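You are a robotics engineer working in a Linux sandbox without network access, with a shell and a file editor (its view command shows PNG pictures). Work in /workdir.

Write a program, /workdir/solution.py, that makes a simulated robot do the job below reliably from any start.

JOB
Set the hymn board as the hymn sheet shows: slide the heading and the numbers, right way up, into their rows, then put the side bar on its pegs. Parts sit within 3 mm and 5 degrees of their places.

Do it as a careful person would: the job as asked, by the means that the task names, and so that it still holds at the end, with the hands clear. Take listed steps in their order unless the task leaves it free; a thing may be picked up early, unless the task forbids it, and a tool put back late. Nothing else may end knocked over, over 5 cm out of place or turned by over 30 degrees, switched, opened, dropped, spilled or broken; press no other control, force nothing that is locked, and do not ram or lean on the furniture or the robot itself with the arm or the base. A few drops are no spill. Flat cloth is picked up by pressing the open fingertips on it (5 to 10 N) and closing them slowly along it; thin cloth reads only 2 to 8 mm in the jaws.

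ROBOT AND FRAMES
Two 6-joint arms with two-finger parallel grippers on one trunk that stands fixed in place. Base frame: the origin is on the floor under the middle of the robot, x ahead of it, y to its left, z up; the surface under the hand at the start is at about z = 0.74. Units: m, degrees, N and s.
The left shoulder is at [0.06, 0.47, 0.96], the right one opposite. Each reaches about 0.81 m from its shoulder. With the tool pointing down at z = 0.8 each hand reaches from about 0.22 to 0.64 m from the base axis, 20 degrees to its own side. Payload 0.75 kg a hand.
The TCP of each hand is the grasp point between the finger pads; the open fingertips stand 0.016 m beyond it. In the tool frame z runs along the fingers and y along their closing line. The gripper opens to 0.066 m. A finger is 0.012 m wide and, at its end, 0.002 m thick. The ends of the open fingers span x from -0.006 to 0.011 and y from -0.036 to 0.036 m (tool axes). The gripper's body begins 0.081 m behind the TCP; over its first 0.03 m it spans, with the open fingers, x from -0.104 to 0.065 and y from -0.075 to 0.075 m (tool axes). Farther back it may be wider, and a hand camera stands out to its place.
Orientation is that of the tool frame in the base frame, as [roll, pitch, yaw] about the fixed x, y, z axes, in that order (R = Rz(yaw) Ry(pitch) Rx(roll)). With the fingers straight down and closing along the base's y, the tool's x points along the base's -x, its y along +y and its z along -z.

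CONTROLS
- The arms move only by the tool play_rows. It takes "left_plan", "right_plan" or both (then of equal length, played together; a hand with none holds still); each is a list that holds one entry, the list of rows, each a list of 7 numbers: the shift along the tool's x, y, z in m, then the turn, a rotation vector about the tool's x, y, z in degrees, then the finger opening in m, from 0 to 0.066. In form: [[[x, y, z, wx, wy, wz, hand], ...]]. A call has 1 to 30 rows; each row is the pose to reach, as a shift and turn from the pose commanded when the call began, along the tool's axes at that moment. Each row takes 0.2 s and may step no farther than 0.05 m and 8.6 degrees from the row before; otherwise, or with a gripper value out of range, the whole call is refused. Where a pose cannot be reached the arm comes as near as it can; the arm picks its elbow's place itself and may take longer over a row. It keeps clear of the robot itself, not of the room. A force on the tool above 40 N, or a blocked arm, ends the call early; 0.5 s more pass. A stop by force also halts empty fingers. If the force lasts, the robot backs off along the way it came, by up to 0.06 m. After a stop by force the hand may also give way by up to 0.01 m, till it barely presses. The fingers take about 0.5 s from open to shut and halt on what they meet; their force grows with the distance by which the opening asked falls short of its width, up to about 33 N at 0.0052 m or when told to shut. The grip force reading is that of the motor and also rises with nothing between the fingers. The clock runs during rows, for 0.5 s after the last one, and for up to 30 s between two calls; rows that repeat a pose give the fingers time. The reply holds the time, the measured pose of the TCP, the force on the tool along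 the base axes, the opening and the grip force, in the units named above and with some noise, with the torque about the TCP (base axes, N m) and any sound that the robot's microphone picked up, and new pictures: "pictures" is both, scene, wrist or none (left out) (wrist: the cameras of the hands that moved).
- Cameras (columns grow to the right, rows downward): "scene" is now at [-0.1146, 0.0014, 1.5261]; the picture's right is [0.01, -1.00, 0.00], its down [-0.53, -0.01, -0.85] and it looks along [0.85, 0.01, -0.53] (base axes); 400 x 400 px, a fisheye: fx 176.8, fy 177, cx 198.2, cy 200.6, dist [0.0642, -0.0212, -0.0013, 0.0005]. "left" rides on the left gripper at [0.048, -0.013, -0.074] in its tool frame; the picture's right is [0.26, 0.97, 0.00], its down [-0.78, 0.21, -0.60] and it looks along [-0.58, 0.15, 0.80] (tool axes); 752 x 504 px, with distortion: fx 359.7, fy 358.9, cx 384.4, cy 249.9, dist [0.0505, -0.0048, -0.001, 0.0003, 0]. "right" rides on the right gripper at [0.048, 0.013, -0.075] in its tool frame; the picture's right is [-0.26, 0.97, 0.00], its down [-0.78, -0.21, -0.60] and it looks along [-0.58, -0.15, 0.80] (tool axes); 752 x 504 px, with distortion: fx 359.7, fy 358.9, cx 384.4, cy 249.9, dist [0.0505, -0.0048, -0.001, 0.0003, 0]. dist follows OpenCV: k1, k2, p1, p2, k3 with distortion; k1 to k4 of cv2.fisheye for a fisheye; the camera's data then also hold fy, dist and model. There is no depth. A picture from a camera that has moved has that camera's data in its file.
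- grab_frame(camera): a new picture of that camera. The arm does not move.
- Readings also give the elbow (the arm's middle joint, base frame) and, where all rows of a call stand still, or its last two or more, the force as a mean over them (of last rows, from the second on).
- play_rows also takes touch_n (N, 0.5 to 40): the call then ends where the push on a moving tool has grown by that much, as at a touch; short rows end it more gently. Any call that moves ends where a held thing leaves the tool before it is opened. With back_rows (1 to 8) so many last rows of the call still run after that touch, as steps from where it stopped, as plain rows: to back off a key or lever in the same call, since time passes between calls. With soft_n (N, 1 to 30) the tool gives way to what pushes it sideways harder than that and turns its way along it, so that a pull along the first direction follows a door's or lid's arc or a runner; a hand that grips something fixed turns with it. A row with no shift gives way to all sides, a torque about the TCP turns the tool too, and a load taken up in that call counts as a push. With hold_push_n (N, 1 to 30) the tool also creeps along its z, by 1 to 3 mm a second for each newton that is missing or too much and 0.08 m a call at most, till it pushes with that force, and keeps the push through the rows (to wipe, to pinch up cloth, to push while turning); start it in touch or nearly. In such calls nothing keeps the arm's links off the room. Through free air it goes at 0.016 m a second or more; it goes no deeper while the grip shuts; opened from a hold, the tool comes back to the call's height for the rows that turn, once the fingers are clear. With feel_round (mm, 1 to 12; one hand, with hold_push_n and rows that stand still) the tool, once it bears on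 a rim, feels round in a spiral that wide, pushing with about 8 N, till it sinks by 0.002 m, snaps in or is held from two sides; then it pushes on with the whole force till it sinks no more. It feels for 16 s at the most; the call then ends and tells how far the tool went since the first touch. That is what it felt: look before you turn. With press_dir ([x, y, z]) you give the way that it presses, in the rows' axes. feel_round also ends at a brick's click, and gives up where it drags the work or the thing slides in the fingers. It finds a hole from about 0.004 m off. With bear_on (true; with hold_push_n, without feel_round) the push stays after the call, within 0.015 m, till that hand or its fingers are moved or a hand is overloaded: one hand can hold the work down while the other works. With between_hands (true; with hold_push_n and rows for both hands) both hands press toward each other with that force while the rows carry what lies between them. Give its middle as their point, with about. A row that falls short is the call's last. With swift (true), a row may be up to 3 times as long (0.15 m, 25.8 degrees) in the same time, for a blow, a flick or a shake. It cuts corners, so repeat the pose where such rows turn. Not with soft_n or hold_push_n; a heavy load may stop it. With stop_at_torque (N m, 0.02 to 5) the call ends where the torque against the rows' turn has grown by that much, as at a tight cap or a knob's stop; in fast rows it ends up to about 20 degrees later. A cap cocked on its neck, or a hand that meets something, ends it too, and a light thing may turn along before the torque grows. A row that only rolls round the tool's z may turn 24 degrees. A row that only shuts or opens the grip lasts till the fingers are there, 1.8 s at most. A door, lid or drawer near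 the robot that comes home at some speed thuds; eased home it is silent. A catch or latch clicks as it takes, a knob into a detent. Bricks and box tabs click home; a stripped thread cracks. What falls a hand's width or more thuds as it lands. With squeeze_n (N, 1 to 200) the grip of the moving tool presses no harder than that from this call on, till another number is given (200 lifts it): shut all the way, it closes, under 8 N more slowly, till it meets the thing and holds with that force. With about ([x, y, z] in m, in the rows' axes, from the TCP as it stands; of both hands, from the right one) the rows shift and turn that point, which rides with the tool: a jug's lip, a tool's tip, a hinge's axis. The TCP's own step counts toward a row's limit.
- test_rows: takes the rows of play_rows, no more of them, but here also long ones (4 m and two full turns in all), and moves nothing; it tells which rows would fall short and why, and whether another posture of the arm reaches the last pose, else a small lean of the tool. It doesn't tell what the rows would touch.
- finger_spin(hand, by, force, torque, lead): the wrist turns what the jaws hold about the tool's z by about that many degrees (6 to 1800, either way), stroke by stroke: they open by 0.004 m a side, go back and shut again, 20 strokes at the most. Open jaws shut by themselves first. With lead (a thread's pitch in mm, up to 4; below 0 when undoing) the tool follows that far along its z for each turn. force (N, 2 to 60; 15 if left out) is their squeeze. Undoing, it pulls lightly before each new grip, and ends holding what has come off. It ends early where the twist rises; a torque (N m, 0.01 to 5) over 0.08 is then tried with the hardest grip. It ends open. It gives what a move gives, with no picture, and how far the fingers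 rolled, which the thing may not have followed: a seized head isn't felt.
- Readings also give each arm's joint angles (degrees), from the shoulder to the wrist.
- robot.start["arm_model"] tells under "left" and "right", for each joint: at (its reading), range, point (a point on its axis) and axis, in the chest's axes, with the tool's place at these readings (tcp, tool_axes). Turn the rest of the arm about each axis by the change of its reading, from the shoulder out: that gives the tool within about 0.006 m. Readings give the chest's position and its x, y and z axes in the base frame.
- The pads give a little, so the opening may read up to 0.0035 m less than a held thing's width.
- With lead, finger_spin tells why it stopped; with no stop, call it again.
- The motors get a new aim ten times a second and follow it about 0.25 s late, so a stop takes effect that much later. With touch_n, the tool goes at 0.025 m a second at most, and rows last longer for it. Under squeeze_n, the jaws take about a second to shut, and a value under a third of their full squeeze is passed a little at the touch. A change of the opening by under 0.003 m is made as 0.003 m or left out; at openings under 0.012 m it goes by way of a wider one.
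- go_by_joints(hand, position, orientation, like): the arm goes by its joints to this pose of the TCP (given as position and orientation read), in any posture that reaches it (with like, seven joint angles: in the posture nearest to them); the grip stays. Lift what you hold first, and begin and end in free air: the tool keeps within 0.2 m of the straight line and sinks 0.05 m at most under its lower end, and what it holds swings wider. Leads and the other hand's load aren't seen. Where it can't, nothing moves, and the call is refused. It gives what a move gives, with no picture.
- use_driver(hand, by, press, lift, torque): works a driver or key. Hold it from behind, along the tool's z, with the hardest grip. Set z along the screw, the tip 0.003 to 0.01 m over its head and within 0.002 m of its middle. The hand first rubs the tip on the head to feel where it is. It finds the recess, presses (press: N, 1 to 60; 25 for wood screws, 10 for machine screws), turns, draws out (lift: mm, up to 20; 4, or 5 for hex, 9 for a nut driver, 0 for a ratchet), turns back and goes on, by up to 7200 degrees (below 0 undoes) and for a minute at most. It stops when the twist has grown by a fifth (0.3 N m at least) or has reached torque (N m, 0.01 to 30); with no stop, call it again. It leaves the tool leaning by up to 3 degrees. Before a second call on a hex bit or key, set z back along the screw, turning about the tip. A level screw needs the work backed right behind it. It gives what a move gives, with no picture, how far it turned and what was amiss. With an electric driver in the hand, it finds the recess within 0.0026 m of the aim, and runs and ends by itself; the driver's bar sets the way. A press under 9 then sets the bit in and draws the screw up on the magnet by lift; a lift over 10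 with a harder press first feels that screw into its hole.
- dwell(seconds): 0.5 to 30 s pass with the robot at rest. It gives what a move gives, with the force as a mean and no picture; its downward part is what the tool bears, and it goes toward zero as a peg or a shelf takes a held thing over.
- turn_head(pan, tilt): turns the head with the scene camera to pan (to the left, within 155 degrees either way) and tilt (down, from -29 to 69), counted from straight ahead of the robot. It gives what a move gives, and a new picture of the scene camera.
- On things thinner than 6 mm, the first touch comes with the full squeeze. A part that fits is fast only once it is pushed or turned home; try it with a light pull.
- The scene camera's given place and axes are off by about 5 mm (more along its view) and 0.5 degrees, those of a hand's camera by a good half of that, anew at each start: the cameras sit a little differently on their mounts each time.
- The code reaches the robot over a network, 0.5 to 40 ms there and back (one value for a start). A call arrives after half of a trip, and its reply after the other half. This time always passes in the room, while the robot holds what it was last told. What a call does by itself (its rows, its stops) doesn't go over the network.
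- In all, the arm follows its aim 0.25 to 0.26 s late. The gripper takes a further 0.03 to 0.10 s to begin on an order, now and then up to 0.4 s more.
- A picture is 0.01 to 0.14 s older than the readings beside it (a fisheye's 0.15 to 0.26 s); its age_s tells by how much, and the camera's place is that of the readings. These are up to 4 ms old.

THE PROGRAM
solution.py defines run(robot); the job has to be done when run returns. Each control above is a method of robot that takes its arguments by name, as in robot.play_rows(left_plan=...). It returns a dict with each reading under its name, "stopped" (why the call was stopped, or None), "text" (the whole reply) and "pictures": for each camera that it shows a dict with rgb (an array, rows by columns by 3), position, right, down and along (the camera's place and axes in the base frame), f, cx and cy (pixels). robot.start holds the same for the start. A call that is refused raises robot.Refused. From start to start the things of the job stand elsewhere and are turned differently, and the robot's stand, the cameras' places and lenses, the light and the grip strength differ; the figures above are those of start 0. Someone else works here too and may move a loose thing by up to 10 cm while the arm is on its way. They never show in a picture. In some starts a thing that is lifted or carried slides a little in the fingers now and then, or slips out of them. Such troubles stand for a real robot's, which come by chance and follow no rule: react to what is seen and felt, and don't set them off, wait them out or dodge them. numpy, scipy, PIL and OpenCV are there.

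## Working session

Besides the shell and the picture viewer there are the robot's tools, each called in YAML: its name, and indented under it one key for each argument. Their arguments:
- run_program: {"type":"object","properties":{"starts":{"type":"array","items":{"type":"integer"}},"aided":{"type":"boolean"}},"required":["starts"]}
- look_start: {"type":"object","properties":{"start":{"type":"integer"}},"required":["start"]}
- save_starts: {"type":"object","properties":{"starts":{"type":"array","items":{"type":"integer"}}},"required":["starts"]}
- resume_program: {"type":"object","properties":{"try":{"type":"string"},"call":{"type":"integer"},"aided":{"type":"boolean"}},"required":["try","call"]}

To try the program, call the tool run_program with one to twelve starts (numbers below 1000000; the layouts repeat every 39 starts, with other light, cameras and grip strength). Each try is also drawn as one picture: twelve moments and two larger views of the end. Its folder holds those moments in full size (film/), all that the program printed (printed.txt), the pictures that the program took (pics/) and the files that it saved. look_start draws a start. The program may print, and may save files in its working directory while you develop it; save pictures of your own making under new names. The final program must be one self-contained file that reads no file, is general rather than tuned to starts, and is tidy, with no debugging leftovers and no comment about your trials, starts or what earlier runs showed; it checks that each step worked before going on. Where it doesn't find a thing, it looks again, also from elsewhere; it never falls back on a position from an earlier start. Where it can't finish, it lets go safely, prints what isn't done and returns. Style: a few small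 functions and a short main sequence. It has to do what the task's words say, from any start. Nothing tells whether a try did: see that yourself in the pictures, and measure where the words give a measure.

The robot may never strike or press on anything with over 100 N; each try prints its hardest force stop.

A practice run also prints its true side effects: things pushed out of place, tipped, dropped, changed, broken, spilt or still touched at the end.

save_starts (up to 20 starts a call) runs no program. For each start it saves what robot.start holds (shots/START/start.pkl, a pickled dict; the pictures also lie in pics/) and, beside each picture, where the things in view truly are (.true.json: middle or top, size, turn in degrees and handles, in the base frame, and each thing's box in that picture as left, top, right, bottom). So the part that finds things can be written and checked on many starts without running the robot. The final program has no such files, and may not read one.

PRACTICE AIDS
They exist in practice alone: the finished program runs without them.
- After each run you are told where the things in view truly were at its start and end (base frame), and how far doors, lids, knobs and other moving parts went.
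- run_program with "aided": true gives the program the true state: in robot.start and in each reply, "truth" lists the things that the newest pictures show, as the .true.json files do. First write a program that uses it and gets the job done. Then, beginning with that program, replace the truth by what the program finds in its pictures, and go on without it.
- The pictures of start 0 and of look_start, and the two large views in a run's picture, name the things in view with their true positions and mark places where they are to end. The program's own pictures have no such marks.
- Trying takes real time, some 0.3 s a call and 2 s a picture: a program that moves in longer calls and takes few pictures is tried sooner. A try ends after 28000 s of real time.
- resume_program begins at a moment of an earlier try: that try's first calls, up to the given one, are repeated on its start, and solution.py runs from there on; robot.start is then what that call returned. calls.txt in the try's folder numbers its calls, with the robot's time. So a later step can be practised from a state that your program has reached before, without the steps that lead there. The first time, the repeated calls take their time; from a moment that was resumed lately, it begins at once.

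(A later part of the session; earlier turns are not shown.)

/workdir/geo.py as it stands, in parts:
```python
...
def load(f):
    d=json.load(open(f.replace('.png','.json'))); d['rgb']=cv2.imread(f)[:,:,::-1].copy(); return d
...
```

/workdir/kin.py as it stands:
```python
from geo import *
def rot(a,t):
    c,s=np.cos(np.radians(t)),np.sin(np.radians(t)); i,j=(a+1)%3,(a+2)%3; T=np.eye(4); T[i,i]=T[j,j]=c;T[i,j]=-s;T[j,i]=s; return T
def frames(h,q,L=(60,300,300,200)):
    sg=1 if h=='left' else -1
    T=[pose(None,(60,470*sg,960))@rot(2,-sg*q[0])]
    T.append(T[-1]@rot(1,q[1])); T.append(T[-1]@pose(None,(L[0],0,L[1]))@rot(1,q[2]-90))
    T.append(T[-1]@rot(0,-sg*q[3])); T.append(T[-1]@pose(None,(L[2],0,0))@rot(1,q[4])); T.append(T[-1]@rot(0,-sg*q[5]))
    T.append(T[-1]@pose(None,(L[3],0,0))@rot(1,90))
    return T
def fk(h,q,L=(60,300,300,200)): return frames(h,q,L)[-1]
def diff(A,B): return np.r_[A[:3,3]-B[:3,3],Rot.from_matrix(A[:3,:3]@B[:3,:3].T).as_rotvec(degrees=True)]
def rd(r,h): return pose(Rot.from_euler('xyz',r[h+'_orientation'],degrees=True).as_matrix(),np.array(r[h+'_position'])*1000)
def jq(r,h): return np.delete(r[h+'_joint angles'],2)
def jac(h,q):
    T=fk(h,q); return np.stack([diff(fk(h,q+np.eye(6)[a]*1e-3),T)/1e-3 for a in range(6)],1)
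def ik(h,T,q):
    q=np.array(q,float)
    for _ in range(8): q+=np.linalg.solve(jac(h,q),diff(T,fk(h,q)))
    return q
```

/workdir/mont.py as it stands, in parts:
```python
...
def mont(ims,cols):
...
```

```bash
cd /workdir && cat src/c_see.py src/d_arm.py
```

```text
# ---------------------------------------------------------------- pictures

def camera_pose(picture):
    pose = shift(*np.array(picture["position"]) * 1000)
    axes = np.array([picture["right"], picture["down"], picture["along"]]).T
    pose[:3, :3] = Rotation.from_matrix(axes).as_matrix()
    return pose


class Shot:
    """A picture, the pose of its camera and the things that are known to stand in its view."""

    def __init__(self, picture, pose, cover=()):
        self.lens, self.pose, self.cover = picture, pose, list(cover)
        self.image = cv2.GaussianBlur(picture["rgb"].astype(np.float32), (0, 0), 0.6)

    def project(self, points):
        local, lens = apply(inv(self.pose), points), self.lens
        x, y = np.moveaxis(local[..., :2] / np.maximum(local[..., 2:], 1e-3), -1, 0)
        square = x * x + y * y
        if lens["model"] == "fisheye":
            angle = np.arctan(np.sqrt(square))
            scale = angle * np.polyval([*lens["dist"][::-1], 1], angle ** 2) / np.sqrt(square + 1e-12)
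            x, y = x * scale, y * scale
        else:
            k1, k2, p1, p2, k3 = lens["dist"]
            square = np.minimum(square, 3.0)
            scale = np.polyval([k3, k2, k1, 1], square)
            x, y = (x * scale + 2 * p1 * x * y + p2 * (square + 2 * x * x),
                    y * scale + 2 * p2 * x * y + p1 * (square + 2 * y * y))
        return np.stack([lens["f"] * x + lens["cx"], lens["fy"] * y + lens["cy"]], -1)

    def in_view(self, points, cover=()):
        """Which points lie in the picture with nothing known in front of them."""
        pixels = self.project(points)
        seen = ((pixels > 4) & (pixels < np.array(self.image.shape[1::-1]) - 5)).all(-1)
        for shape, pose in self.cover + list(cover):
            eye = apply(inv(pose), self.pose[:3, 3])
            seen[seen] = shape.cast(eye, apply(inv(pose), points[seen]) - eye)[0] > 1
        return seen

    def sample(self, pixels):
        pixels = pixels.astype(np.float32)
        return cv2.remap(self.image, pixels[..., 0], pixels[..., 1], cv2.INTER_LINEAR)

    def flat_view(self, plane, half, step):
        """The picture on the xy plane of a pose: columns along its x, rows along its y."""
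        x, y = np.meshgrid(*(np.arange(-h, h + step / 2, step) for h in half))
        points = apply(plane, np.stack([x, y, 0 * x], -1))
        return self.sample(self.project(points)), points


def visible_edges(shot, shape, pose, cover):
    """The shape's edge points that should show: place, normal in the picture, colour contrast."""
    eye = apply(inv(pose), shot.pose[:3, 3])
    rays = shape.points - eye
    rim = np.flatnonzero(((shape.side_a * rays).sum(1) < 0) != ((shape.side_b * rays).sum(1) < 0))
    rim = rim[shot.in_view(apply(pose, shape.points[rim]))]
    outward = unit(np.cross(shape.tangents[rim], rays[rim]))
    outward *= np.sign((outward * (shape.side_a + shape.side_b)[rim]).sum(1))[:, None]
    pixel = outward * np.linalg.norm(rays[rim], axis=1, keepdims=True) / shot.lens["f"]
    hits = [shape.cast(eye, rays[rim] + pixel * across) for across in (-2, -0.2, 0.2, 2)]
    tones = [np.where(np.isinf(depth), BACKGROUND, shape.tones[number]) for depth, number in hits]
    clear = (hits[1][1] == shape.owner[rim]) & (tones[0] == tones[1]) & (tones[1] != tones[2]) & (tones[2] == tones[3])
    rows = np.c_[shape.points[rim], shape.tangents[rim], outward, tones[1], tones[2]][clear]
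    rows = np.r_[rows, shape.marks]
    for across in (-0.8, 0.8):
        rows = rows[shot.in_view(apply(pose, rows[:, :3] + across * rows[:, 6:9]), cover)]
    here, ahead, outside = (shot.project(apply(pose, rows[:, :3] + 0.1 * by)) for by in (0, rows[:, 3:6], rows[:, 6:9]))
    normals = unit(ahead - here)[:, ::-1] * [1, -1]
    normals *= np.sign((normals * (outside - here)).sum(1))[:, None]
    return rows[:, :3], normals, unit(COLOURS[rows[:, 10].astype(int)] - COLOURS[rows[:, 9].astype(int)])


def seek_edges(shot, pixels, normals, contrast, reach):
    """How far along each normal the picture shows an edge of that contrast, and whether it shows one."""
    steps = np.arange(-reach - 1, reach + 1.1, 0.5)
    lines = pixels[:, None] + steps[:, None] * normals[:, None]
    colours = sum(shot.sample(lines + along * normals[:, None, ::-1] * [1, -1]) for along in (-1.5, 0, 1.5)) / 3
    level = (colours * contrast[:, None]).sum(-1)
    rise, steps = (level[:, 3:] - level[:, :-3]) / 1.5, steps[:-3] + 0.75
    best = np.clip((rise * np.exp(-0.5 * (steps / reach) ** 2)).argmax(1), 1, len(steps) - 2)
    before, peak, after = (rise[np.arange(len(rise)), best + k] for k in (-1, 0, 1))
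    found = (peak >= np.maximum(before, after)) & (peak > 4)
    return steps[best] + 0.25 * (before - after) / np.minimum(before - 2 * peak + after, -1e-6), found


class Fit:
    """A shape laid onto the edges of a picture, starting from a guess that is good to about `doubt`.

    pose: where it lies. share: the part of its visible edges that the picture bears out.
    weight: the information matrix of the pose, for a twist in the shape's own frame.
    """

    def __init__(self, shot, shape, guess, doubt, reach, cover=()):
        self.pose, self.share, self.count, self.weight = guess, 0.0, 0, np.zeros((6, 6))
        prior = np.diag(1.0 / np.square(doubt))
        for reach in np.r_[np.geomspace(reach, 2.5, 2 + round(reach / 5)), 2.5]:
            points, normals, contrast = visible_edges(shot, shape, self.pose, cover)
            if len(points) < 20:
                self.share = 0.0
                return

            def across(pose):
                return (shot.project(apply(pose, points)) * normals).sum(1)

            gap, found = seek_edges(shot, shot.project(apply(self.pose, points)), normals, contrast, reach)
            edges = across(self.pose) + gap
            slopes = np.stack([across(self.pose @ twist(0.01 * e)) - across(self.pose) for e in np.eye(6)], 1) / 0.01
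            for scale in (reach / 2, reach / 3, reach / 4, reach / 5):
                miss = edges - across(self.pose)
                trust = found / (1 + (miss / scale) ** 2) ** 1.5 / (scale ** 2 * 4)
                self.weight = slopes.T @ (slopes * trust[:, None])
                pull = slopes.T @ (trust * miss) - prior @ untwist(inv(guess) @ self.pose)
                self.pose = self.pose @ twist(np.linalg.solve(self.weight + prior, pull))
            good = found & (np.abs(edges - across(self.pose)) < 1.0)
            self.share, self.count = good.mean(), good.sum()


# ---------------------------------------------------------------- arms

UPPER_ARM, FOREARM, HAND, ELBOW_SET = np.hypot(60, 300), 300.0, 200.0, np.degrees(np.arctan2(60, 300))
DOWN = turn("x", 180)


def joint_frames(side, q):
    frames = [shift(60, 470 * side, 960) @ turn("z", -side * q[0])]
    for link in (turn("y", q[1]), shift(60, 0, 300) @ turn("y", q[2] - 90), turn("x", -side * q[3]),
                 shift(FOREARM) @ turn("y", q[4]), turn("x", -side * q[5]), shift(HAND) @ turn("y", 90)):
        frames.append(frames[-1] @ link)
    return frames


def forward(side, q):
    return joint_frames(side, q)[-1]


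def inverse(side, pose):
    """The joint angles for a tool pose; beyond reach, those of the stretched arm."""
    wrist = apply(pose, [0, 0, -HAND]) - [60, 470 * side, 960]
    bend = np.arccos(min(1.0, (wrist @ wrist - UPPER_ARM ** 2 - FOREARM ** 2) / (2 * UPPER_ARM * FOREARM)))
    shoulder = (np.arctan2(np.hypot(*wrist[:2]), wrist[2])
                - np.arctan2(FOREARM * np.sin(bend), UPPER_ARM + FOREARM * np.cos(bend)))
    q = np.degrees([-side * np.arctan2(wrist[1], wrist[0]), shoulder, bend]) + [0, -ELBOW_SET, ELBOW_SET]
    rest = turn("y", 90 - q[1] - q[2]) @ turn("z", side * q[0]) @ pose @ turn("y", -90)
    roll, pitch, spin = np.degrees([np.arctan2(rest[1, 0], -rest[2, 0]), np.arccos(np.clip(rest[0, 0], -1, 1)),
                                    np.arctan2(rest[0, 1], rest[0, 2])])
    return np.r_[q, -side * roll, pitch, -side * spin]


def gravity_load(side, q):
    """About how much the arm's own weight twists each joint, in N m."""
    frames = joint_frames(side, q)
    masses = [(1, apply(frames[1], [20, 0, 180]), 0.8), (2, apply(frames[2], [190, 0, 0]), 0.75),
              (5, apply(frames[6], [-10, 0, -100]), 0.8)]
    axes = [-side * frames[0][:3, 2], frames[1][:3, 1], frames[2][:3, 1],
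            -side * frames[3][:3, 0], frames[4][:3, 1], -side * frames[5][:3, 0]]
    return np.array([sum(np.cross(at - frames[j][:3, 3], [0, 0, -0.00981 * kg]) @ axes[j]
                         for link, at, kg in masses if link >= j) for j in range(6)])


def tool_angles(pose):
    return Rotation.from_matrix((pose @ DOWN)[:3, :3]).as_euler("ZYX", degrees=True)


def hand_pose(heading, lean):
    """A tool at the origin whose camera side faces `heading` and whose fingers lean that way by `lean`."""
    return turn("z", heading) @ turn("y", -lean) @ DOWN


class Arm:
    """One arm. It makes up for sag and friction in its joints and for the errors of their readings."""

    SAG = np.array([0, 0.14, 0.14, 0.15, 0.15, 0])
    FRICTION = np.array([0.15, 0.15, 0.1, 0.12, 0.12, 0.15])
    LOAD_FRICTION = np.array([0, 0.085, 0.08, 0.05, 0.05, 0])
    FINE = np.array([0.03, 0.04, 0.06, 0.1, 0.1, 0.2])

    def __init__(self, robot, name):
        self.robot, self.name, self.side = robot, name, 1 if name == "left" else -1
        self.error, self.drift, self.way, self.asked = np.zeros(6), np.zeros(6), np.zeros(6), 66.0
        self.note(robot.start)
        self.stated_mount = inv(forward(self.side, self.q)) @ camera_pose(robot.start["pictures"][name])
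        self.mount, self.command = self.stated_mount, None

    def note(self, reply):
        pose = shift(*np.array(reply[self.name + "_position"]) * 1000)
        pose[:3, :3] = Rotation.from_euler("xyz", reply[self.name + "_orientation"], degrees=True).as_matrix()
        self.q, self.opening = inverse(self.side, pose), reply[self.name + "_grip_width"] * 1000
        self.force = np.array(reply[self.name + "_contact_force"])

    @property
    def pose(self):
        return forward(self.side, self.q + self.error)

    def joints(self, pose):
        return inverse(self.side, pose) - self.error

    def reaches(self, pose):
        q = self.joints(pose)
        return 30 < q[2] < 150 and abs(q[3]) < 70 and 15 < q[4] < 120 and abs(q[5]) < 168

    def lead(self, q, way):
        """How far the command must lie ahead of each joint that moves the given way (-1, 0 or 1)."""
        load = gravity_load(self.side, q)
        return self.drift - self.SAG * load + way * (self.FRICTION + self.LOAD_FRICTION * np.abs(load))

    def sync(self):
        """Gives the arm its own place as an absolute command, from which later rows count."""
        self.command = forward(self.side, self.q + self.lead(self.q, 0))
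        angles = Rotation.from_matrix(self.command[:3, :3]).as_euler("xyz", degrees=True)
        self.note(self.robot.go_by_joints(hand=self.name, position=(self.command[:3, 3] / 1000).tolist(),
                                          orientation=angles.tolist(), like=np.insert(self.q, 2, 0).tolist()))

    def play(self, commands, **options):
        """Sends joint commands as rows."""
        for first in range(0, len(commands), 30):
            poses = [forward(self.side, q) for q in commands[first:first + 30]]
            rows = [[*(untwist(inv(self.command) @ pose) / [1000, 1000, 1000, 1, 1, 1]).tolist(), self.asked / 1000]
                    for pose in poses]
            reply = self.robot.play_rows(**{self.name + "_plan": [rows]}, pictures="none", **options)
            self.command = poses[-1]
            self.note(reply)
            if reply["stopped"]:
                self.sync()
                raise Trouble(f"the {self.name} arm was stopped: {reply['stopped']}")

    def follow(self, path):
        """Moves through joint angles, one set a row, and learns how far the joints trail their commands."""
        start, ways = self.q, []
        for number, q in enumerate(path):
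            step = path[min(number + 1, len(path) - 1)] - (path[number - 1] if number else start)
            ways.append(np.where(np.abs(step) > 0.3 * self.FINE, np.sign(step), ways[-1] if ways else 0))
        self.play([q + self.lead(q, way) for q, way in zip(path, ways)] + [path[-1] + self.lead(path[-1], ways[-1])])
        self.way = ways[-1]
        moved = self.way * (self.q - start) > 2 * self.FINE
        self.drift += 0.3 * moved * np.clip(path[-1] - self.q, -0.5, 0.5)

    def line(self, start, end, speed):
        """Joint angles along a straight, smoothly timed move; the wrist turns the way its range allows."""
        angles, goal = tool_angles(start), tool_angles(end)
        spin = self.joints(end) - self.joints(start)
        expected = self.side * (spin[5] - spin[0])
        goal[0] += 360 * round((expected - goal[0] + angles[0]) / 360)
        travel = end[:3, 3] - start[:3, 3]
        count = int(max(np.linalg.norm(travel) / speed * 5, np.abs(goal - angles).max() / 4.5, 2)) + 1
        path = []
        for part in (1 - np.cos(np.pi * np.arange(1, count + 1) / count)) / 2:
            pose = shift(*start[:3, 3] + part * travel)
            pose[:3, :3] = Rotation.from_euler("ZYX", angles + part * (goal - angles), degrees=True).as_matrix()
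            path.append(self.joints(pose @ DOWN))
        return path

    def move(self, *poses, speed=110):
        corners = (self.pose,) + poses
        self.follow([q for start, end in zip(corners, corners[1:]) for q in self.line(start, end, speed)])

    def settle(self, pose, within=(1, 1, 1), frame=np.eye(4), tries=8):
        """Nudges the fingertips to where `pose` has them, within so many mm along the axes of `frame`."""
        tip = [3, 0, TIP_Z]
        for _ in range(tries):
            miss = frame[:3, :3].T @ (apply(pose, tip) - apply(self.pose, tip))
            if (np.abs(miss) < within).all() and np.abs(untwist(inv(pose) @ self.pose)[3:]).max() < 0.6:
                return True
            goal = self.joints(pose)
            goal = np.where(np.abs(goal - self.q) > self.FINE, goal, self.q)
            self.follow([self.q + (goal - self.q) * part for part in (0.5, 1.0)])
        return False

    def grip(self, opening, **options):
        self.asked = opening
        self.play([inverse(self.side, self.command)] * 3, **options)

    def look(self):
        picture = self.robot.grab_frame(camera=self.name)["pictures"][self.name]
        self.q = inverse(self.side, camera_pose(picture) @ inv(self.stated_mount))
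        return Shot(picture, self.pose @ self.mount, [(finger_cover(self.opening), self.pose)])
```

View /workdir/start0/pics/000_scene.png

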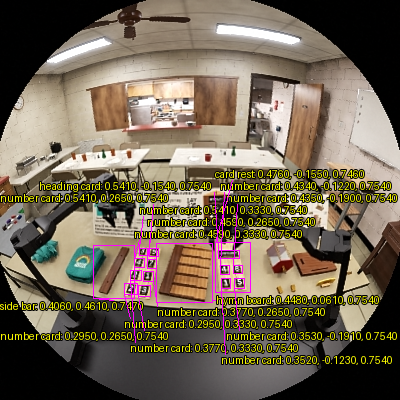

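```bash
cd /workdir && ls runs runs/005_start0 v | head -120 && cat t1.py mont.py && cat shots/0/pics/000_scene.true.json | head -c 3000
```

```text
runs:
003_start5
004_start0
005_start0
006_start0
007_start0
008_start0
009_start0

runs/005_start0:
calls.txt
film
film.png
log.pkl
pics
printed.txt
solution.py

v:
a.png
b.png
c.png
from lib import *
import pickle,time,kin
from mont import mont
np.set_printoptions(suppress=True,linewidth=200,precision=2)
for side,h in((1,'left'),(-1,'right')):
    q=np.array([40,30,70,-12,60,-130.]); print(np.abs(forward(side,q)-kin.fk(h,q)).max(),inverse(side,forward(side,q)),gravity_load(side,q))
    print(inverse(side,shift(400,100,800)@hand_pose(10,0))-inverse(side,shift(400,100,800)@hand_pose(0,0)))
log=pickle.load(open('runs/005_start0/log.pkl','rb'))
he={'right':[0.66,-0.24,-4.81,-0.41,0.08,0.05],'left':[-1.13,-1.65,-9.16,0.07,-0.11,-0.05]}
dq={'right':[0,-0.27,0.42,1.42,-1.54,0.44],'left':[0,-0.37,0.12,0.08,-1.23,-1.44]}
def shot_of(l):
    h=l['h'];side=1 if h=='left' else -1
    X=inv(kin.rd(log[3 if h=='right' else 67]['r'],h))@camera_pose(log[3 if h=='right' else 67]['pic'])
    P=forward(side,inverse(side,camera_pose(l['pic'])@inv(X))+dq[h])
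    return Shot(l['pic'],P@X@twist(he[h]),[(finger_cover(l['r'][h+'_grip_width']*1000),P)])
if __name__=='__main__':
  ims=[]
  for l in [l for l in log if l['tag']=='fing' and l['r'][l['h']+'_grip_width'] in(.038,0,.066)][:6]:
    s=shot_of(l); t=time.time(); f=Fit(s,BOARD,shift(448,61,740)@turn('z',-98),[5,5,2,1,1,2],10); print(f.share,f.count,untwist(f.pose),time.time()-t)
    im=(255*(l['pic']['rgb'][:,:,::-1]/255.)**.6).astype(np.uint8)
    u,v=np.meshgrid(np.arange(0,752,6),np.arange(0,504,6)); d=l['pic']
    n=cv2.undistortPoints(np.stack([u,v],-1).reshape(-1,1,2).astype(float),np.array([[d['f'],0,d['cx']],[0,d['fy'],d['cy']],[0,0,1]]),np.array(d['dist']))[:,0]
    ok=s.in_view(apply(s.pose,np.c_[n,np.ones(len(n))]*300))
    for a,b in zip(u.ravel()[~ok],v.ravel()[~ok]): im[b:b+2,a:a+2]=(0,0,255)
    for p in s.project(apply(f.pose,visible_edges(s,BOARD,f.pose,[])[0])): cv2.circle(im,tuple(np.round(p).astype(int)),1,(0,255,0),-1)
    ims.append(cv2.resize(im,None,fx=.8,fy=.8,interpolation=cv2.INTER_AREA))
  cv2.imwrite('v/a.png',mont([ims[i] for i in(0,1,2,4)],2))
import cv2,sys,numpy as np
def mont(ims,cols):
    h=max(i.shape[0] for i in ims);w=max(i.shape[1] for i in ims)
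    rows=(len(ims)+cols-1)//cols
    o=np.zeros((rows*h,cols*w,3),np.uint8)
    for k,i in enumerate(ims):
        if i.ndim==2: i=cv2.cvtColor(i,cv2.COLOR_GRAY2BGR)
        o[k//cols*h:k//cols*h+i.shape[0],k%cols*w:k%cols*w+i.shape[1]]=i
    return o
{"time_s": 0.0, "things": [{"name": "hymn board", "centre": [0.448, 0.061, 0.754], "size": [0.216, 0.355, 0.027], "yaw": -98.0, "tilt": 0, "foot_top_z": [0.74, 0.767], "box": [156, 243, 212, 302]}, {"name": "side bar", "centre": [0.406, 0.461, 0.747], "size": [0.049, 0.313, 0.015], "yaw": 85.0, "tilt": 0, "foot_top_z": [0.74, 0.755], "box": [93, 245, 134, 298]}, {"name": "number card", "centre": [0.377, 0.265, 0.754], "size": [0.038, 0.052, 0.003], "yaw": -87.0, "tilt": 0, "foot_top_z": [0.753, 0.756], "box": [143, 271, 153, 281]}, {"name": "number card", "centre": [0.459, 0.333, 0.754], "size": [0.038, 0.052, 0.003], "yaw": -91.0, "tilt": 0, "foot_top_z": [0.753, 0.756], "box": [134, 258, 144, 267]}, {"name": "number card", "centre": [0.459, 0.265, 0.754], "size": [0.038, 0.052, 0.003], "yaw": -91.0, "tilt": 0, "foot_top_z": [0.753, 0.756], "box": [147, 259, 156, 268]}, {"name": "number card", "centre": [0.295, 0.333, 0.754], "size": [0.038, 0.052, 0.003], "yaw": -92.0, "tilt": 0, "foot_top_z": [0.753, 0.756], "box": [124, 283, 137, 294]}, {"name": "number card", "centre": [0.541, 0.333, 0.754], "size": [0.038, 0.052, 0.003], "yaw": -89.0, "tilt": 0, "foot_top_z": [0.753, 0.756], "box": [139, 248, 147, 255]}, {"name": "number card", "centre": [0.353, -0.191, 0.754], "size": [0.038, 0.052, 0.003], "yaw": -91.0, "tilt": 0, "foot_top_z": [0.753, 0.756], "box": [234, 278, 244, 288]}, {"name": "number card", "centre": [0.295, 0.265, 0.754], "size": [0.038, 0.052, 0.003], "yaw": -90.0, "tilt": 0, "foot_top_z": [0.753, 0.756], "box":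 [138, 285, 150, 296]}, {"name": "number card", "centre": [0.435, -0.19, 0.754], "size": [0.038, 0.052, 0.003], "yaw": -88.0, "tilt": 0, "foot_top_z": [0.753, 0.756], "box": [233, 265, 242, 273]}, {"name": "number card", "centre": [0.377, 0.333, 0.754], "size": [0.038, 0.052, 0.003], "yaw": -90.0, "tilt": 0, "foot_top_z": [0.753, 0.756], "box": [130, 270, 141, 280]}, {"name": "number card", "centre": [0.541, 0.265, 0.754], "size": [0.038, 0.052, 0.003], "yaw": -91.0, "tilt": 0, "foot_top_z": [0.753, 0.756], "box": [149, 248, 158, 256]}, {"name": "number card", "centre": [0.352, -0.123, 0.754], "size": [0.038, 0.052, 0.003], "yaw": -89.0, "tilt": 0, "foot_top_z": [0.753, 0.756], "box": [221, 278, 230, 288]}, {"name": "number card", "centre": [0.434, -0.122, 0.754], "size": [0.038, 0.052, 0.003], "yaw": -87.0, "tilt": 0, "foot_top_z": [0.753, 0.756], "box": [220, 265, 229, 274]}, {"name": "heading card", "centre": [0.541, -0.154, 0.754], "size": [0.114, 0.052, 0.003], "yaw": -88.0, "tilt": 0, "foot_top_z": [0.753, 0.756], "box": [218, 250, 239, 258]}, {"name": "card rest", "centre": [0.476, -0.155, 0.746], "size": [0.132, 0.324, 0.013], "yaw": -89.0, "tilt": 0, "foot_top_z": [0.74, 0.753], "box": [215, 242, 250, 292]}]}
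```

```bash
cd /workdir && python3 -c "
import pickle,cv2,numpy as np
from mont import mont
log=pickle.load(open('runs/005_start0/log.pkl','rb'))
for i,l in enumerate(log):
    h=l['h']
    if l['tag'] in('view','bar','fing'): print(i,l['tag'],h,l['r'][h+'_position'],l['r'][h+'_orientation'],l['r'][h+'_grip_width'])
" | head -70; cat runs/005_start0/printed.txt | tail -5; cat runs/005_start0/solution.py | tail -60
```

```text
3 view right [0.2975, -0.0243, 0.8464] [-178.9, 11.6, -164.1] 0.066
4 view right [0.3018, 0.0284, 0.8876] [-179.4, 16.7, -152.3] 0.066
5 view right [0.2836, 0.0852, 0.8353] [-178.9, 10.8, -175.7] 0.066
6 view right [0.2894, 0.0618, 0.8174] [-178.5, 16.0, -147.0] 0.066
7 view right [0.3036, 0.0279, 0.8696] [-179.1, -3.8, -162.5] 0.066
8 view right [0.3195, -0.0322, 0.8767] [-179.3, -5.0, -137.8] 0.066
9 view right [0.3039, -0.0142, 0.8718] [-179.3, -5.4, -149.2] 0.066
10 view right [0.2839, -0.0482, 0.8488] [-178.9, 11.9, -145.2] 0.066
11 view right [0.3413, -0.0489, 0.8651] [-179.7, 23.0, -130.7] 0.066
12 view right [0.3987, -0.0574, 0.8884] [-179.8, -5.4, -125.6] 0.066
13 view right [0.3179, 0.009, 0.8186] [-179.6, 3.9, -126.6] 0.066
14 view right [0.2938, 0.0187, 0.8276] [-180.0, -0.1, -111.8] 0.066
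15 view right [0.3922, 0.01, 0.8358] [-179.6, 4.1, -146.7] 0.066
16 view right [0.391, -0.0283, 0.8532] [-179.2, 14.5, -150.5] 0.066
18 view right [0.359, 0.1099, 0.8493] [179.9, -26.0, 50.4] 0.066
19 view right [0.3501, -0.0304, 0.8755] [178.7, -25.3, 29.6] 0.066
20 view right [0.3846, 0.0358, 0.8532] [179.3, -20.8, 23.1] 0.066
21 view right [0.4257, -0.0599, 0.8465] [178.0, -25.6, -18.7] 0.066
22 view right [0.4947, 0.0159, 0.8484] [179.1, -24.6, 26.3] 0.066
23 view right [0.4287, 0.0012, 0.8208] [179.4, -4.5, 31.6] 0.066
24 view right [0.4135, 0.0121, 0.8086] [177.8, -15.1, 1.6] 0.066
25 view right [0.3963, 0.0487, 0.8167] [178.7, -25.4, 31.6] 0.066
26 view right [0.5092, -0.0251, 0.8768] [179.8, -20.0, 49.6] 0.066
27 view right [0.418, -0.0033, 0.8592] [179.8, -5.4, 40.0] 0.066
28 view right [0.4821, -0.0201, 0.8715] [179.0, -19.1, 6.3] 0.066
29 view right [0.3638, -0.0393, 0.8667] [177.5, -26.6, -9.3] 0.066
30 view right [0.5122, -0.0017, 0.8186] [-179.8, -21.7, 64.6] 0.066
31 view right [0.4033, -0.0204, 0.8676] [178.3, -16.6, 2.9] 0.066
58 fing right [0.3507, -0.0525, 0.8817] [-178.6, -0.7, 179.8] 0.066
59 fing right [0.3503, -0.0529, 0.8815] [-178.6, -0.9, 179.8] 0.052
60 fing right [0.3502, -0.0531, 0.8815] [-178.5, -1.0, 179.8] 0.038
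61 fing right [0.35, -0.0532, 0.8815] [-178.5, -1.0, 179.8] 0.02
62 fing right [0.3494, -0.0536, 0.8815] [-178.3, -1.1, 179.7] 0.0
63 fing right [0.3486, -0.0542, 0.8815] [-178.1, -1.2, 179.7] 0.0659
67 view left [0.405, 0.1515, 0.8677] [-179.6, -5.8, 124.6] 0.066
68 view left [0.2816, 0.1003, 0.8569] [179.5, 9.8, 128.3] 0.066
69 view left [0.3222, 0.0161, 0.8346] [179.1, 2.1, 163.2] 0.066
70 view left [0.3743, 0.1568, 0.8393] [-179.1, 14.4, 111.7] 0.066
71 view left [0.3811, 0.0226, 0.8448] [179.8, 2.9, 136.8] 0.066
72 view left [0.2828, 0.0346, 0.8794] [178.1, 19.5, 168.6] 0.066
73 view left [0.3194, 0.0187, 0.8347] [179.8, 17.1, 135.5] 0.066
74 view left [0.3665, 0.0236, 0.8256] [179.6, 17.4, 142.8] 0.066
75 view left [0.424, 0.0867, 0.8339] [179.2, 11.1, -173.6] 0.066
76 view left [0.3805, 0.0782, 0.8214] [178.9, 3.0, 154.3] 0.066
77 view left [0.2902, -0.012, 0.8514] [178.9, 15.2, -170.1] 0.066
78 view left [0.2879, 0.0071, 0.8157] [178.9, 14.9, 136.4] 0.066
79 view left [0.3967, 0.062, 0.824] [179.6, 5.6, 142.4] 0.066
80 view left [0.3338, 0.0397, 0.839] [178.5, 25.8, 157.2] 0.066
82 view left [0.4127, -0.0158, 0.8641] [179.7, -22.2, -68.4] 0.066
83 view left [0.3861, 0.0968, 0.868] [-179.2, -10.8, -24.5] 0.066
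84 view left [0.3885, 0.1357, 0.8583] [-179.4, -3.3, -17.2] 0.066
85 view left [0.3689, 0.0897, 0.8283] [-179.0, 4.8, 6.2] 0.066
86 view left [0.3406, 0.017, 0.8556] [-178.1, -15.9, -0.6] 0.066
87 view left [0.4123, 0.0583, 0.8164] [179.6, -24.2, -58.8] 0.066
88 view left [0.3995, 0.0823, 0.8445] [179.8, -8.0, -56.1] 0.066
89 view left [0.3357, 0.1505, 0.8665] [-178.5, -23.3, 14.2] 0.066
90 view left [0.445, 0.0769, 0.8728] [-179.3, -14.3, -2.8] 0.066
91 view left [0.4068, -0.0001, 0.8415] [180.0, -7.6, -58.7] 0.066
92 view left [0.3932, 0.0742, 0.8494] [-179.4, -21.1, -36.1] 0.066
93 view left [0.421, -0.0036, 0.8297] [-178.8, -22.2, 4.5] 0.066
94 view left [0.3255, 0.1105, 0.8177] [-178.5, -24.1, -9.7] 0.066
95 view left [0.3491, 0.0261, 0.8395] [-179.4, -17.1, -32.9] 0.066
122 fing left [0.3469, 0.0552, 0.8767] [177.5, -1.2, -179.8] 0.066
123 fing left [0.3458, 0.0546, 0.8776] [177.6, -1.5, -179.9] 0.052
124 fing left [0.3458, 0.0545, 0.8779] [177.7, -1.5, -179.9] 0.038
125 fing left [0.3458, 0.0545, 0.8781] [177.7, -1.5, -180.0] 0.02
126 fing left [0.3458, 0.0543, 0.8782] [177.7, -1.5, -180.0] 0.0
127 fing left [0.3458, 0.0548, 0.8782] [177.6, -1.6, -180.0] 0.066
129 bar left [0.3299, 0.4592, 0.8209] [179.9, -0.2, 179.9] 0.066
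132 bar left [0.4001, 0.4306, 0.7998] [179.6, 29.9, -99.8] 0.066
refused left [0.33, 0.47, 0.92] {'flip': 1, 'tilt': 25} it found no way there; nothing moved
refused left [0.33, 0.47, 0.92] {'flip': 1, 'tilt': 25} it found no way there; nothing moved
refused left [0.56, 0.45, 0.92] {'flip': 1, 'tilt': -15} it found no way there; nothing moved
refused left [0.56, 0.45, 0.83] {'flip': 1, 'tilt': -15} it found no way there; nothing moved
refused left [0.56, 0.45, 0.92] {'flip': 1, 'tilt': -15} it found no way there; nothing moved
import numpy as np, pickle, time
from scipy.spatial.transform import Rotation as Rot
def rmat(yaw=0,tilt=0,side=0,flip=0):
    R0=np.diag([-1.,1,-1]) if not flip else np.diag([1.,-1,-1])
    return Rot.from_euler('z',yaw,degrees=True).as_matrix()@Rot.from_euler('x',side,degrees=True).as_matrix()@Rot.from_euler('y',-tilt,degrees=True).as_matrix()@R0
def eul(R): return [float(v) for v in Rot.from_matrix(R).as_euler('xyz',degrees=True)]
class X:
    def __init__(s,robot): s.r=robot; s.log=[]; s.cmd={}; s.grip={'left':.066,'right':.066}
    def go(s,h,p,pic=True,tag='',**k):
        try: r=s.r.go_by_joints(hand=h,position=[float(v) for v in p],orientation=eul(rmat(**k)))
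        except s.r.Refused as e:
            print('refused',h,p,k,e); return
        s.cmd[h]=[np.array(p,float),rmat(**k)]
        return s.note(h,r,pic,tag)
    def note(s,h,r,pic,tag):
        g=s.r.grab_frame(camera=h) if pic else None
        if r['stopped']: print('stopped',tag,r['stopped'])
        s.log.append(dict(h=h,tag=tag,cmd=[c.copy() for c in s.cmd[h]],r={k:v for k,v in r.items() if k!='pictures'},pic=g['pictures'][h] if g else None,g={k:v for k,v in g.items() if k!='pictures'} if g else None)); return r
    def rows(s,h,ds,grip=None,pic=True,tag='',**k):
        p,R=s.cmd[h]
        if grip is not None: s.grip[h]=grip
        rows=[[float(v) for v in R.T@np.array(d,float)]+[0,0,0,s.grip[h]] for d in ds]
        r=s.r.play_rows(**{h+'_plan':[rows]},pictures='none',**k)
        s.cmd[h]=[p+np.array(ds[-1]),R]
        return s.note(h,r,pic,tag)
    def save(s): pickle.dump(s.log,open('log.pkl','wb'))
def run(robot):
    x=X(robot); rs=np.random.RandomState(1)
    for h,sg in (('right',-1),('left',1)):
        o='left' if h=='right' else 'right'
        x.go(o,[0.3,-sg*0.45,1.0],pic=False)
        x.go(h,[0.33,sg*0.15,0.95],pic=False)
        for flip in (0,1):
            x.go(h,[0.33,sg*0.12,0.95],pic=False,flip=flip)
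            n=0
            while n<14:
                p=np.array([rs.uniform(.28,.52),rs.uniform(-.06,.16),rs.uniform(.83,.90)])
                k=dict(yaw=rs.uniform(-20,70)*-sg,tilt=rs.uniform(-5,28),flip=flip)
                R=rmat(**k); w=p-.2*R[:,2]
                c=p+R@[.048,0,-.074]; a=R@[-.58,.15*sg,.8]; hit=c+a*(.755-c[2])/a[2]
                if np.linalg.norm(w-[.06,.47*sg,.96])>.595 or abs(hit[0]-.43)>.13 or abs(hit[1]-.04)>.09: continue
                x.go(h,p,tag='view',**k); n+=1
        x.go(h,[0.33,sg*0.12,0.95],pic=False)
        x.go(h,[0.35,0.0 if sg<0 else .05,0.82],tilt=15,tag='base')
        for ax in range(3):
            for st in (1,1,1,1,-1,-1,-1,-1):
                d=np.zeros(3); d[ax]=st*.001; x.rows(h,[d],tag=f'step{ax}{st:+d}')
        x.go(h,[0.35,sg*0.05,0.90],tag='fing')
        for g in (.052,.038,.02,.0,.066):
            x.rows(h,[[0,0,0]]*2,grip=g,tag='fing')
    for p,k in (([.33,.46,.82],{}),([.40,.43,.80],dict(yaw=80,tilt=30)),([.42,.50,.83],dict(yaw=-90,tilt=30)),([.25,.45,.81],dict(tilt=35)),([.52,.45,.83],dict(flip=1,tilt=10)),([.33,.47,.81],dict(flip=1,tilt=25)),([.56,.45,.83],dict(flip=1,tilt=-15))):
        x.go('left',[p[0],p[1],.92],pic=False,**k); x.go('left',p,tag='bar',**k); x.go('left',[p[0],p[1],.92],pic=False,**k)
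    x.save()
```

```bash
cd /workdir && python3 -c "
import pickle,cv2,numpy as np
from mont import mont
log=pickle.load(open('runs/005_start0/log.pkl','rb'))
ims=[(255*(log[i]['pic']['rgb'][:,:,::-1]/255.)**.8).astype(np.uint8) for i in (24,30,89,132)]
cv2.imwrite('v/a.png',mont(ims,2))
"
```

```text
(no output)
```

View /workdir/v/a.png

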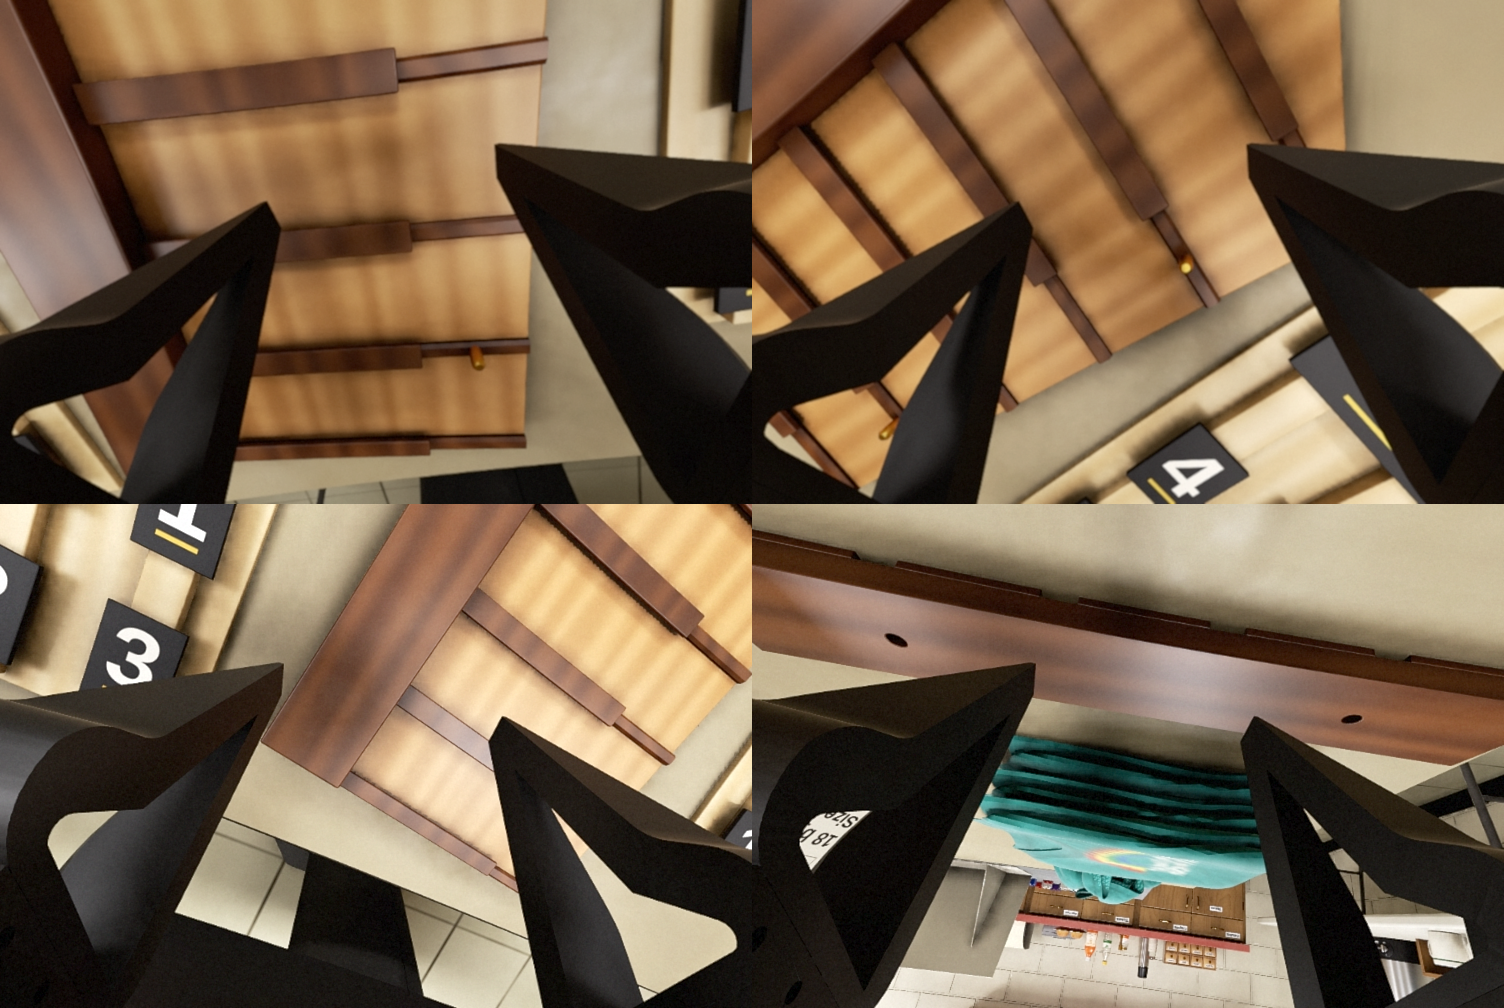

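```bash
cd /workdir && cat fitfing.py; echo ------; cat f2.py; echo -----; cat ba2.py; echo ----; cat runs/009_start0/calls.txt | head -8; cat runs/009_start0/printed.txt | tail -5
```

```text
from fitboard import *
from kin import *
np.set_printoptions(suppress=True,linewidth=200)
PF=dict(zt=15.5,xa=-2,xb=9,y0=0.3,y1=2,xa2=-9,xb2=17,y02=2.5,yo=16)
def fingers(p,g):
    V=np.array([[[[ (p['xa'],p['xb'])[i] if k else (p['xa2'],p['xb2'])[i], g/2+((p['y0'],p['y1'])[j] if k else (p['y02'],p['yo'])[j]), p['zt']-30*(1-k)] for k in (0,1)] for j in (0,1)] for i in (0,1)],float).reshape(8,3)
    return np.array([V,V*[1,-1,1]]),np.array([3,3])
def fmeas(d,T,V,t,S,rng):
    i,uv,n,ti,to=visible(d,T,V,t,S); k=pts(V,S[0][i],S[1][i],S[2][i])[:,2]>-13.5; i,uv,n=i[k],uv[k],n[k]
    off,g,lo=search(d['img'],uv,n,np.ones((len(i),3))/3**.5,rng); ok=g>12
    return i[ok],(uv+off[:,None]*n)[ok],n[ok],g[ok]
def ffit(d,T,V,t,S,rngs=(25,12,6,3),T0=None,sig=(3,3,6,.006,.006,.006)):
    T0=T if T0 is None else T0; x=np.zeros(6); sig=np.array(sig)
    for rng in rngs:
        i,q,n,g=fmeas(d,twist(x)@T0,V,t,S,rng); P=pts(V,S[0][i],S[1][i],S[2][i])
        f=lambda x:np.r_[((project(d,app(twist(x)@T0,P))-q)*n).sum(1),x/sig*.5]
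        r=least_squares(f,x,loss='cauchy',f_scale=rng/4,x_scale=sig); x=r.x
    return x,(i,q,n,g),r.fun[:-6]
if __name__=='__main__':
    log=pickle.load(open('runs/005_start0/log.pkl','rb'))
    W=[]
    for l in log:
        h=l['h']
        if l['tag']=='fing' and l['r'][h+'_grip_width']>.03: W.append(dict(d=l['pic'],g=l['r'][h+'_grip_width']*1000,h=h,grp=h,X=inv(rd(l['r'],h))@campose(l['pic'])))
    he={'right':[0.66,-0.24,-4.81,-0.41,0.08,0.05],'left':[-1.13,-1.65,-9.16,0.07,-0.11,-0.05]}
    for x in W: x['X']=x['X']@twist(np.array(he[x['h']])*[1,1,1,.01745,.01745,.01745]); x['sig']=np.array([.2,.2,.3,.001,.001,.001])
    for s in range(1,40):
        st=pickle.load(open(f'shots/{s}/start.pkl','rb'))
        for h in('left','right'): W.append(dict(d=st['pictures'][h],g=66,h=h,grp=(s,h),X=inv(rd(st,h))@campose(st['pictures'][h])))
    for x in W: x['d']['img']=cv2.GaussianBlur(x['d']['rgb'].astype(np.float32),(0,0),.6); x['x']=np.zeros(6)
    p=dict(PF); keys=['zt','xa','xb','y0','y1','xa2','xb2','y02','yo']; sig=np.array((3,3,6,.006,.006,.006))
    for it in range(6):
        H=np.eye(len(keys))*.02;g=np.zeros(len(keys)); rr=[]
        for x in W:
            d=x['d']; V,t=fingers(p,x['g']); S=samples(V,.8); dV=[(fingers({**p,k:p[k]+.01},x['g'])[0]-V)/.01 for k in keys]
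            T0=inv(x['X']); x['x'],(i,q,n,_),res=ffit(d,T0,V,t,S,(25,12,6,3) if 'sig' not in x else (10,6,3),sig=x.get('sig',(3,3,6,.006,.006,.006))); sig=x.get('sig',np.array((3,3,6,.006,.006,.006))); s,e,f=S[0][i],S[1][i],S[2][i]; P=pts(V,s,e,f)
            F=lambda z,P:np.r_[((project(d,app(twist(z)@T0,P))-q)*n).sum(1),z/sig*2]
            r=F(x['x'],P); w=1/(1+(r/(8/(it+1)**1.3))**2); w[-6:]=1; rr.append(r[:-6])
            Jp=np.stack([(F(x['x']+np.eye(6)[a]*1e-4,P)-r)/1e-4 for a in range(6)],1)
            Js=np.stack([(F(x['x'],P+.01*pts(v,s,e,f))-r)/.01 for v in dV],1)
            Js=Js-Jp@np.linalg.solve(Jp.T@(Jp*w[:,None]),Jp.T@(Js*w[:,None]))
            H+=Js.T@(Js*w[:,None]); g+=Js.T@(w*r)
        dx=-np.linalg.solve(H,g)
        for k,v in zip(keys,dx): p[k]+=np.clip(v,-3,3)
        print(np.median(np.abs(np.concatenate(rr))).round(2),{k:round(float(v),2) for k,v in p.items()})
    for x in W[:8]: print(x['h'],x['g'],(x['x']*[1,1,1,57.3,57.3,57.3]).round(2))
    for h in('left','right'):
        A=np.array([x['x'] for x in W[8:] if x['h']==h])*[1,1,1,57.3,57.3,57.3]; print(h,A.mean(0).round(2),A.std(0).round(2))
        A=np.array([x['X'][:3,3] for x in W[8:] if x['h']==h]); print(A.mean(0),A.std(0))
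    pickle.dump(p,open('pf.pkl','wb'))
    ims=[]
    for x in (W[2],W[4]):
        V,t=fingers(p,x['g']); ims.append(draw(x['d'],twist(x['x'])@inv(x['X']),V,t,samples(V,.8),3)[350:950,650:1750])
    cv2.imwrite('v/a.png',mont(ims,1))
------
from fitboard import *
from kin import *
log=pickle.load(open('runs/005_start0/log.pkl','rb'))
he={'right':[0.66,-0.24,-4.81,-0.41,0.08,0.05],'left':[-1.13,-1.65,-9.16,0.07,-0.11,-0.05]}
ims=[]
for l in log:
    h=l['h']; g=l['r'][h+'_grip_width']*1000
    if l['tag']=='fing' and g in(52,66):
        X=inv(rd(l['r'],h))@campose(l['pic'])@twist(np.array(he[h])*[1,1,1,.01745,.01745,.01745])
        for sy in(-1,1):
            xs,zs=np.meshgrid(np.arange(-35,20,1/6),np.arange(-30,25,1/6))
            uv=project(l['pic'],app(inv(X),np.stack([xs,xs*0+sy*g/2,zs],-1))).astype(np.float32)
            im=cv2.remap((255*(l['pic']['rgb'][:,:,::-1]/255.)**.5).astype(np.uint8),uv[...,0],uv[...,1],cv2.INTER_CUBIC)
            im[::60]=(0,255,0); im[:,30::60]=(0,255,0); im[180]=(0,0,255); im[:,210]=(0,0,255)
            ims.append(im)
cv2.imwrite('v/a.png',mont(ims[:8],4))
-----
from fitboard import *
import scipy.sparse as sp
D=pickle.load(open('D.pkl','rb'))
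B=flat(448,61,740,-98)
W=[x for x in D if x['l']['tag'] in('view','base') and x['k']!=31]
for f in ['004_right','006_right','008_right','011_right','013_right','015_right','018_right','024_right','036_left']:
    d=prep('runs/004_start0/pics/'+f+'.png'); V,t=board(P0); T,_,_=fit(d,inv(campose(d))@B,V,t,samples(V,3)); W.append(dict(d=d,T=T))
for x in W: x['d']['img']=cv2.GaussianBlur(x['d']['rgb'].astype(np.float32),(0,0),.6)
p=dict(P0); keys=[k for k in p if k not in('tb',)]
for it in range(5):
    V,t=board(p); S=samples(V,3); A=[];b=[]
    dV=[(board({**p,k:p[k]+.01})[0]-V)/.01 for k in keys]
    H=np.eye(len(keys))*.05;g=np.zeros(len(keys)); rr=[]
    for x in W:
        d=x['d']; x['T'],(i,q,n,_),res=fit(d,x['T'],V,t,S,(4,2.5)); T=x['T']; s,e,f=S[0][i],S[1][i],S[2][i]; P=pts(V,s,e,f)
        F=lambda T,P:((project(d,app(T,P))-q)*n).sum(1)
        r=F(T,P); w=1/(1+(r/.6)**2); rr.append(r)
        Jp=np.stack([(F(twist(np.eye(6)[a]*1e-4)@T,P)-r)/1e-4 for a in range(6)],1)
        Js=np.stack([(F(T,P+.01*pts(v,s,e,f))-r)/.01 for v in dV],1)
        Js=Js-Jp@np.linalg.solve(Jp.T@(Jp*w[:,None]),Jp.T@(Js*w[:,None]))
        H+=Js.T@(Js*w[:,None]); g+=Js.T@(w*r)
    dx=-np.linalg.solve(H,g)
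    for k,v in zip(keys,dx): p[k]+=np.clip(v,-1.5,1.5)
    print(np.median(np.abs(np.concatenate(rr))),{k:round(float(v),2) for k,v in p.items()})
print(dict(zip(keys,np.sqrt(np.diag(np.linalg.inv(H))).round(2).tolist())))
pickle.dump(p,open('pb.pkl','wb'))
----
1 3.1 s go_by_joints
2 4.3 s go_by_joints
3 5.9 s dwell
4 7.4 s dwell
5 8.9 s dwell
6 10.0 s play_rows
7 11.2 s play_rows
8 12.3 s play_rows
```

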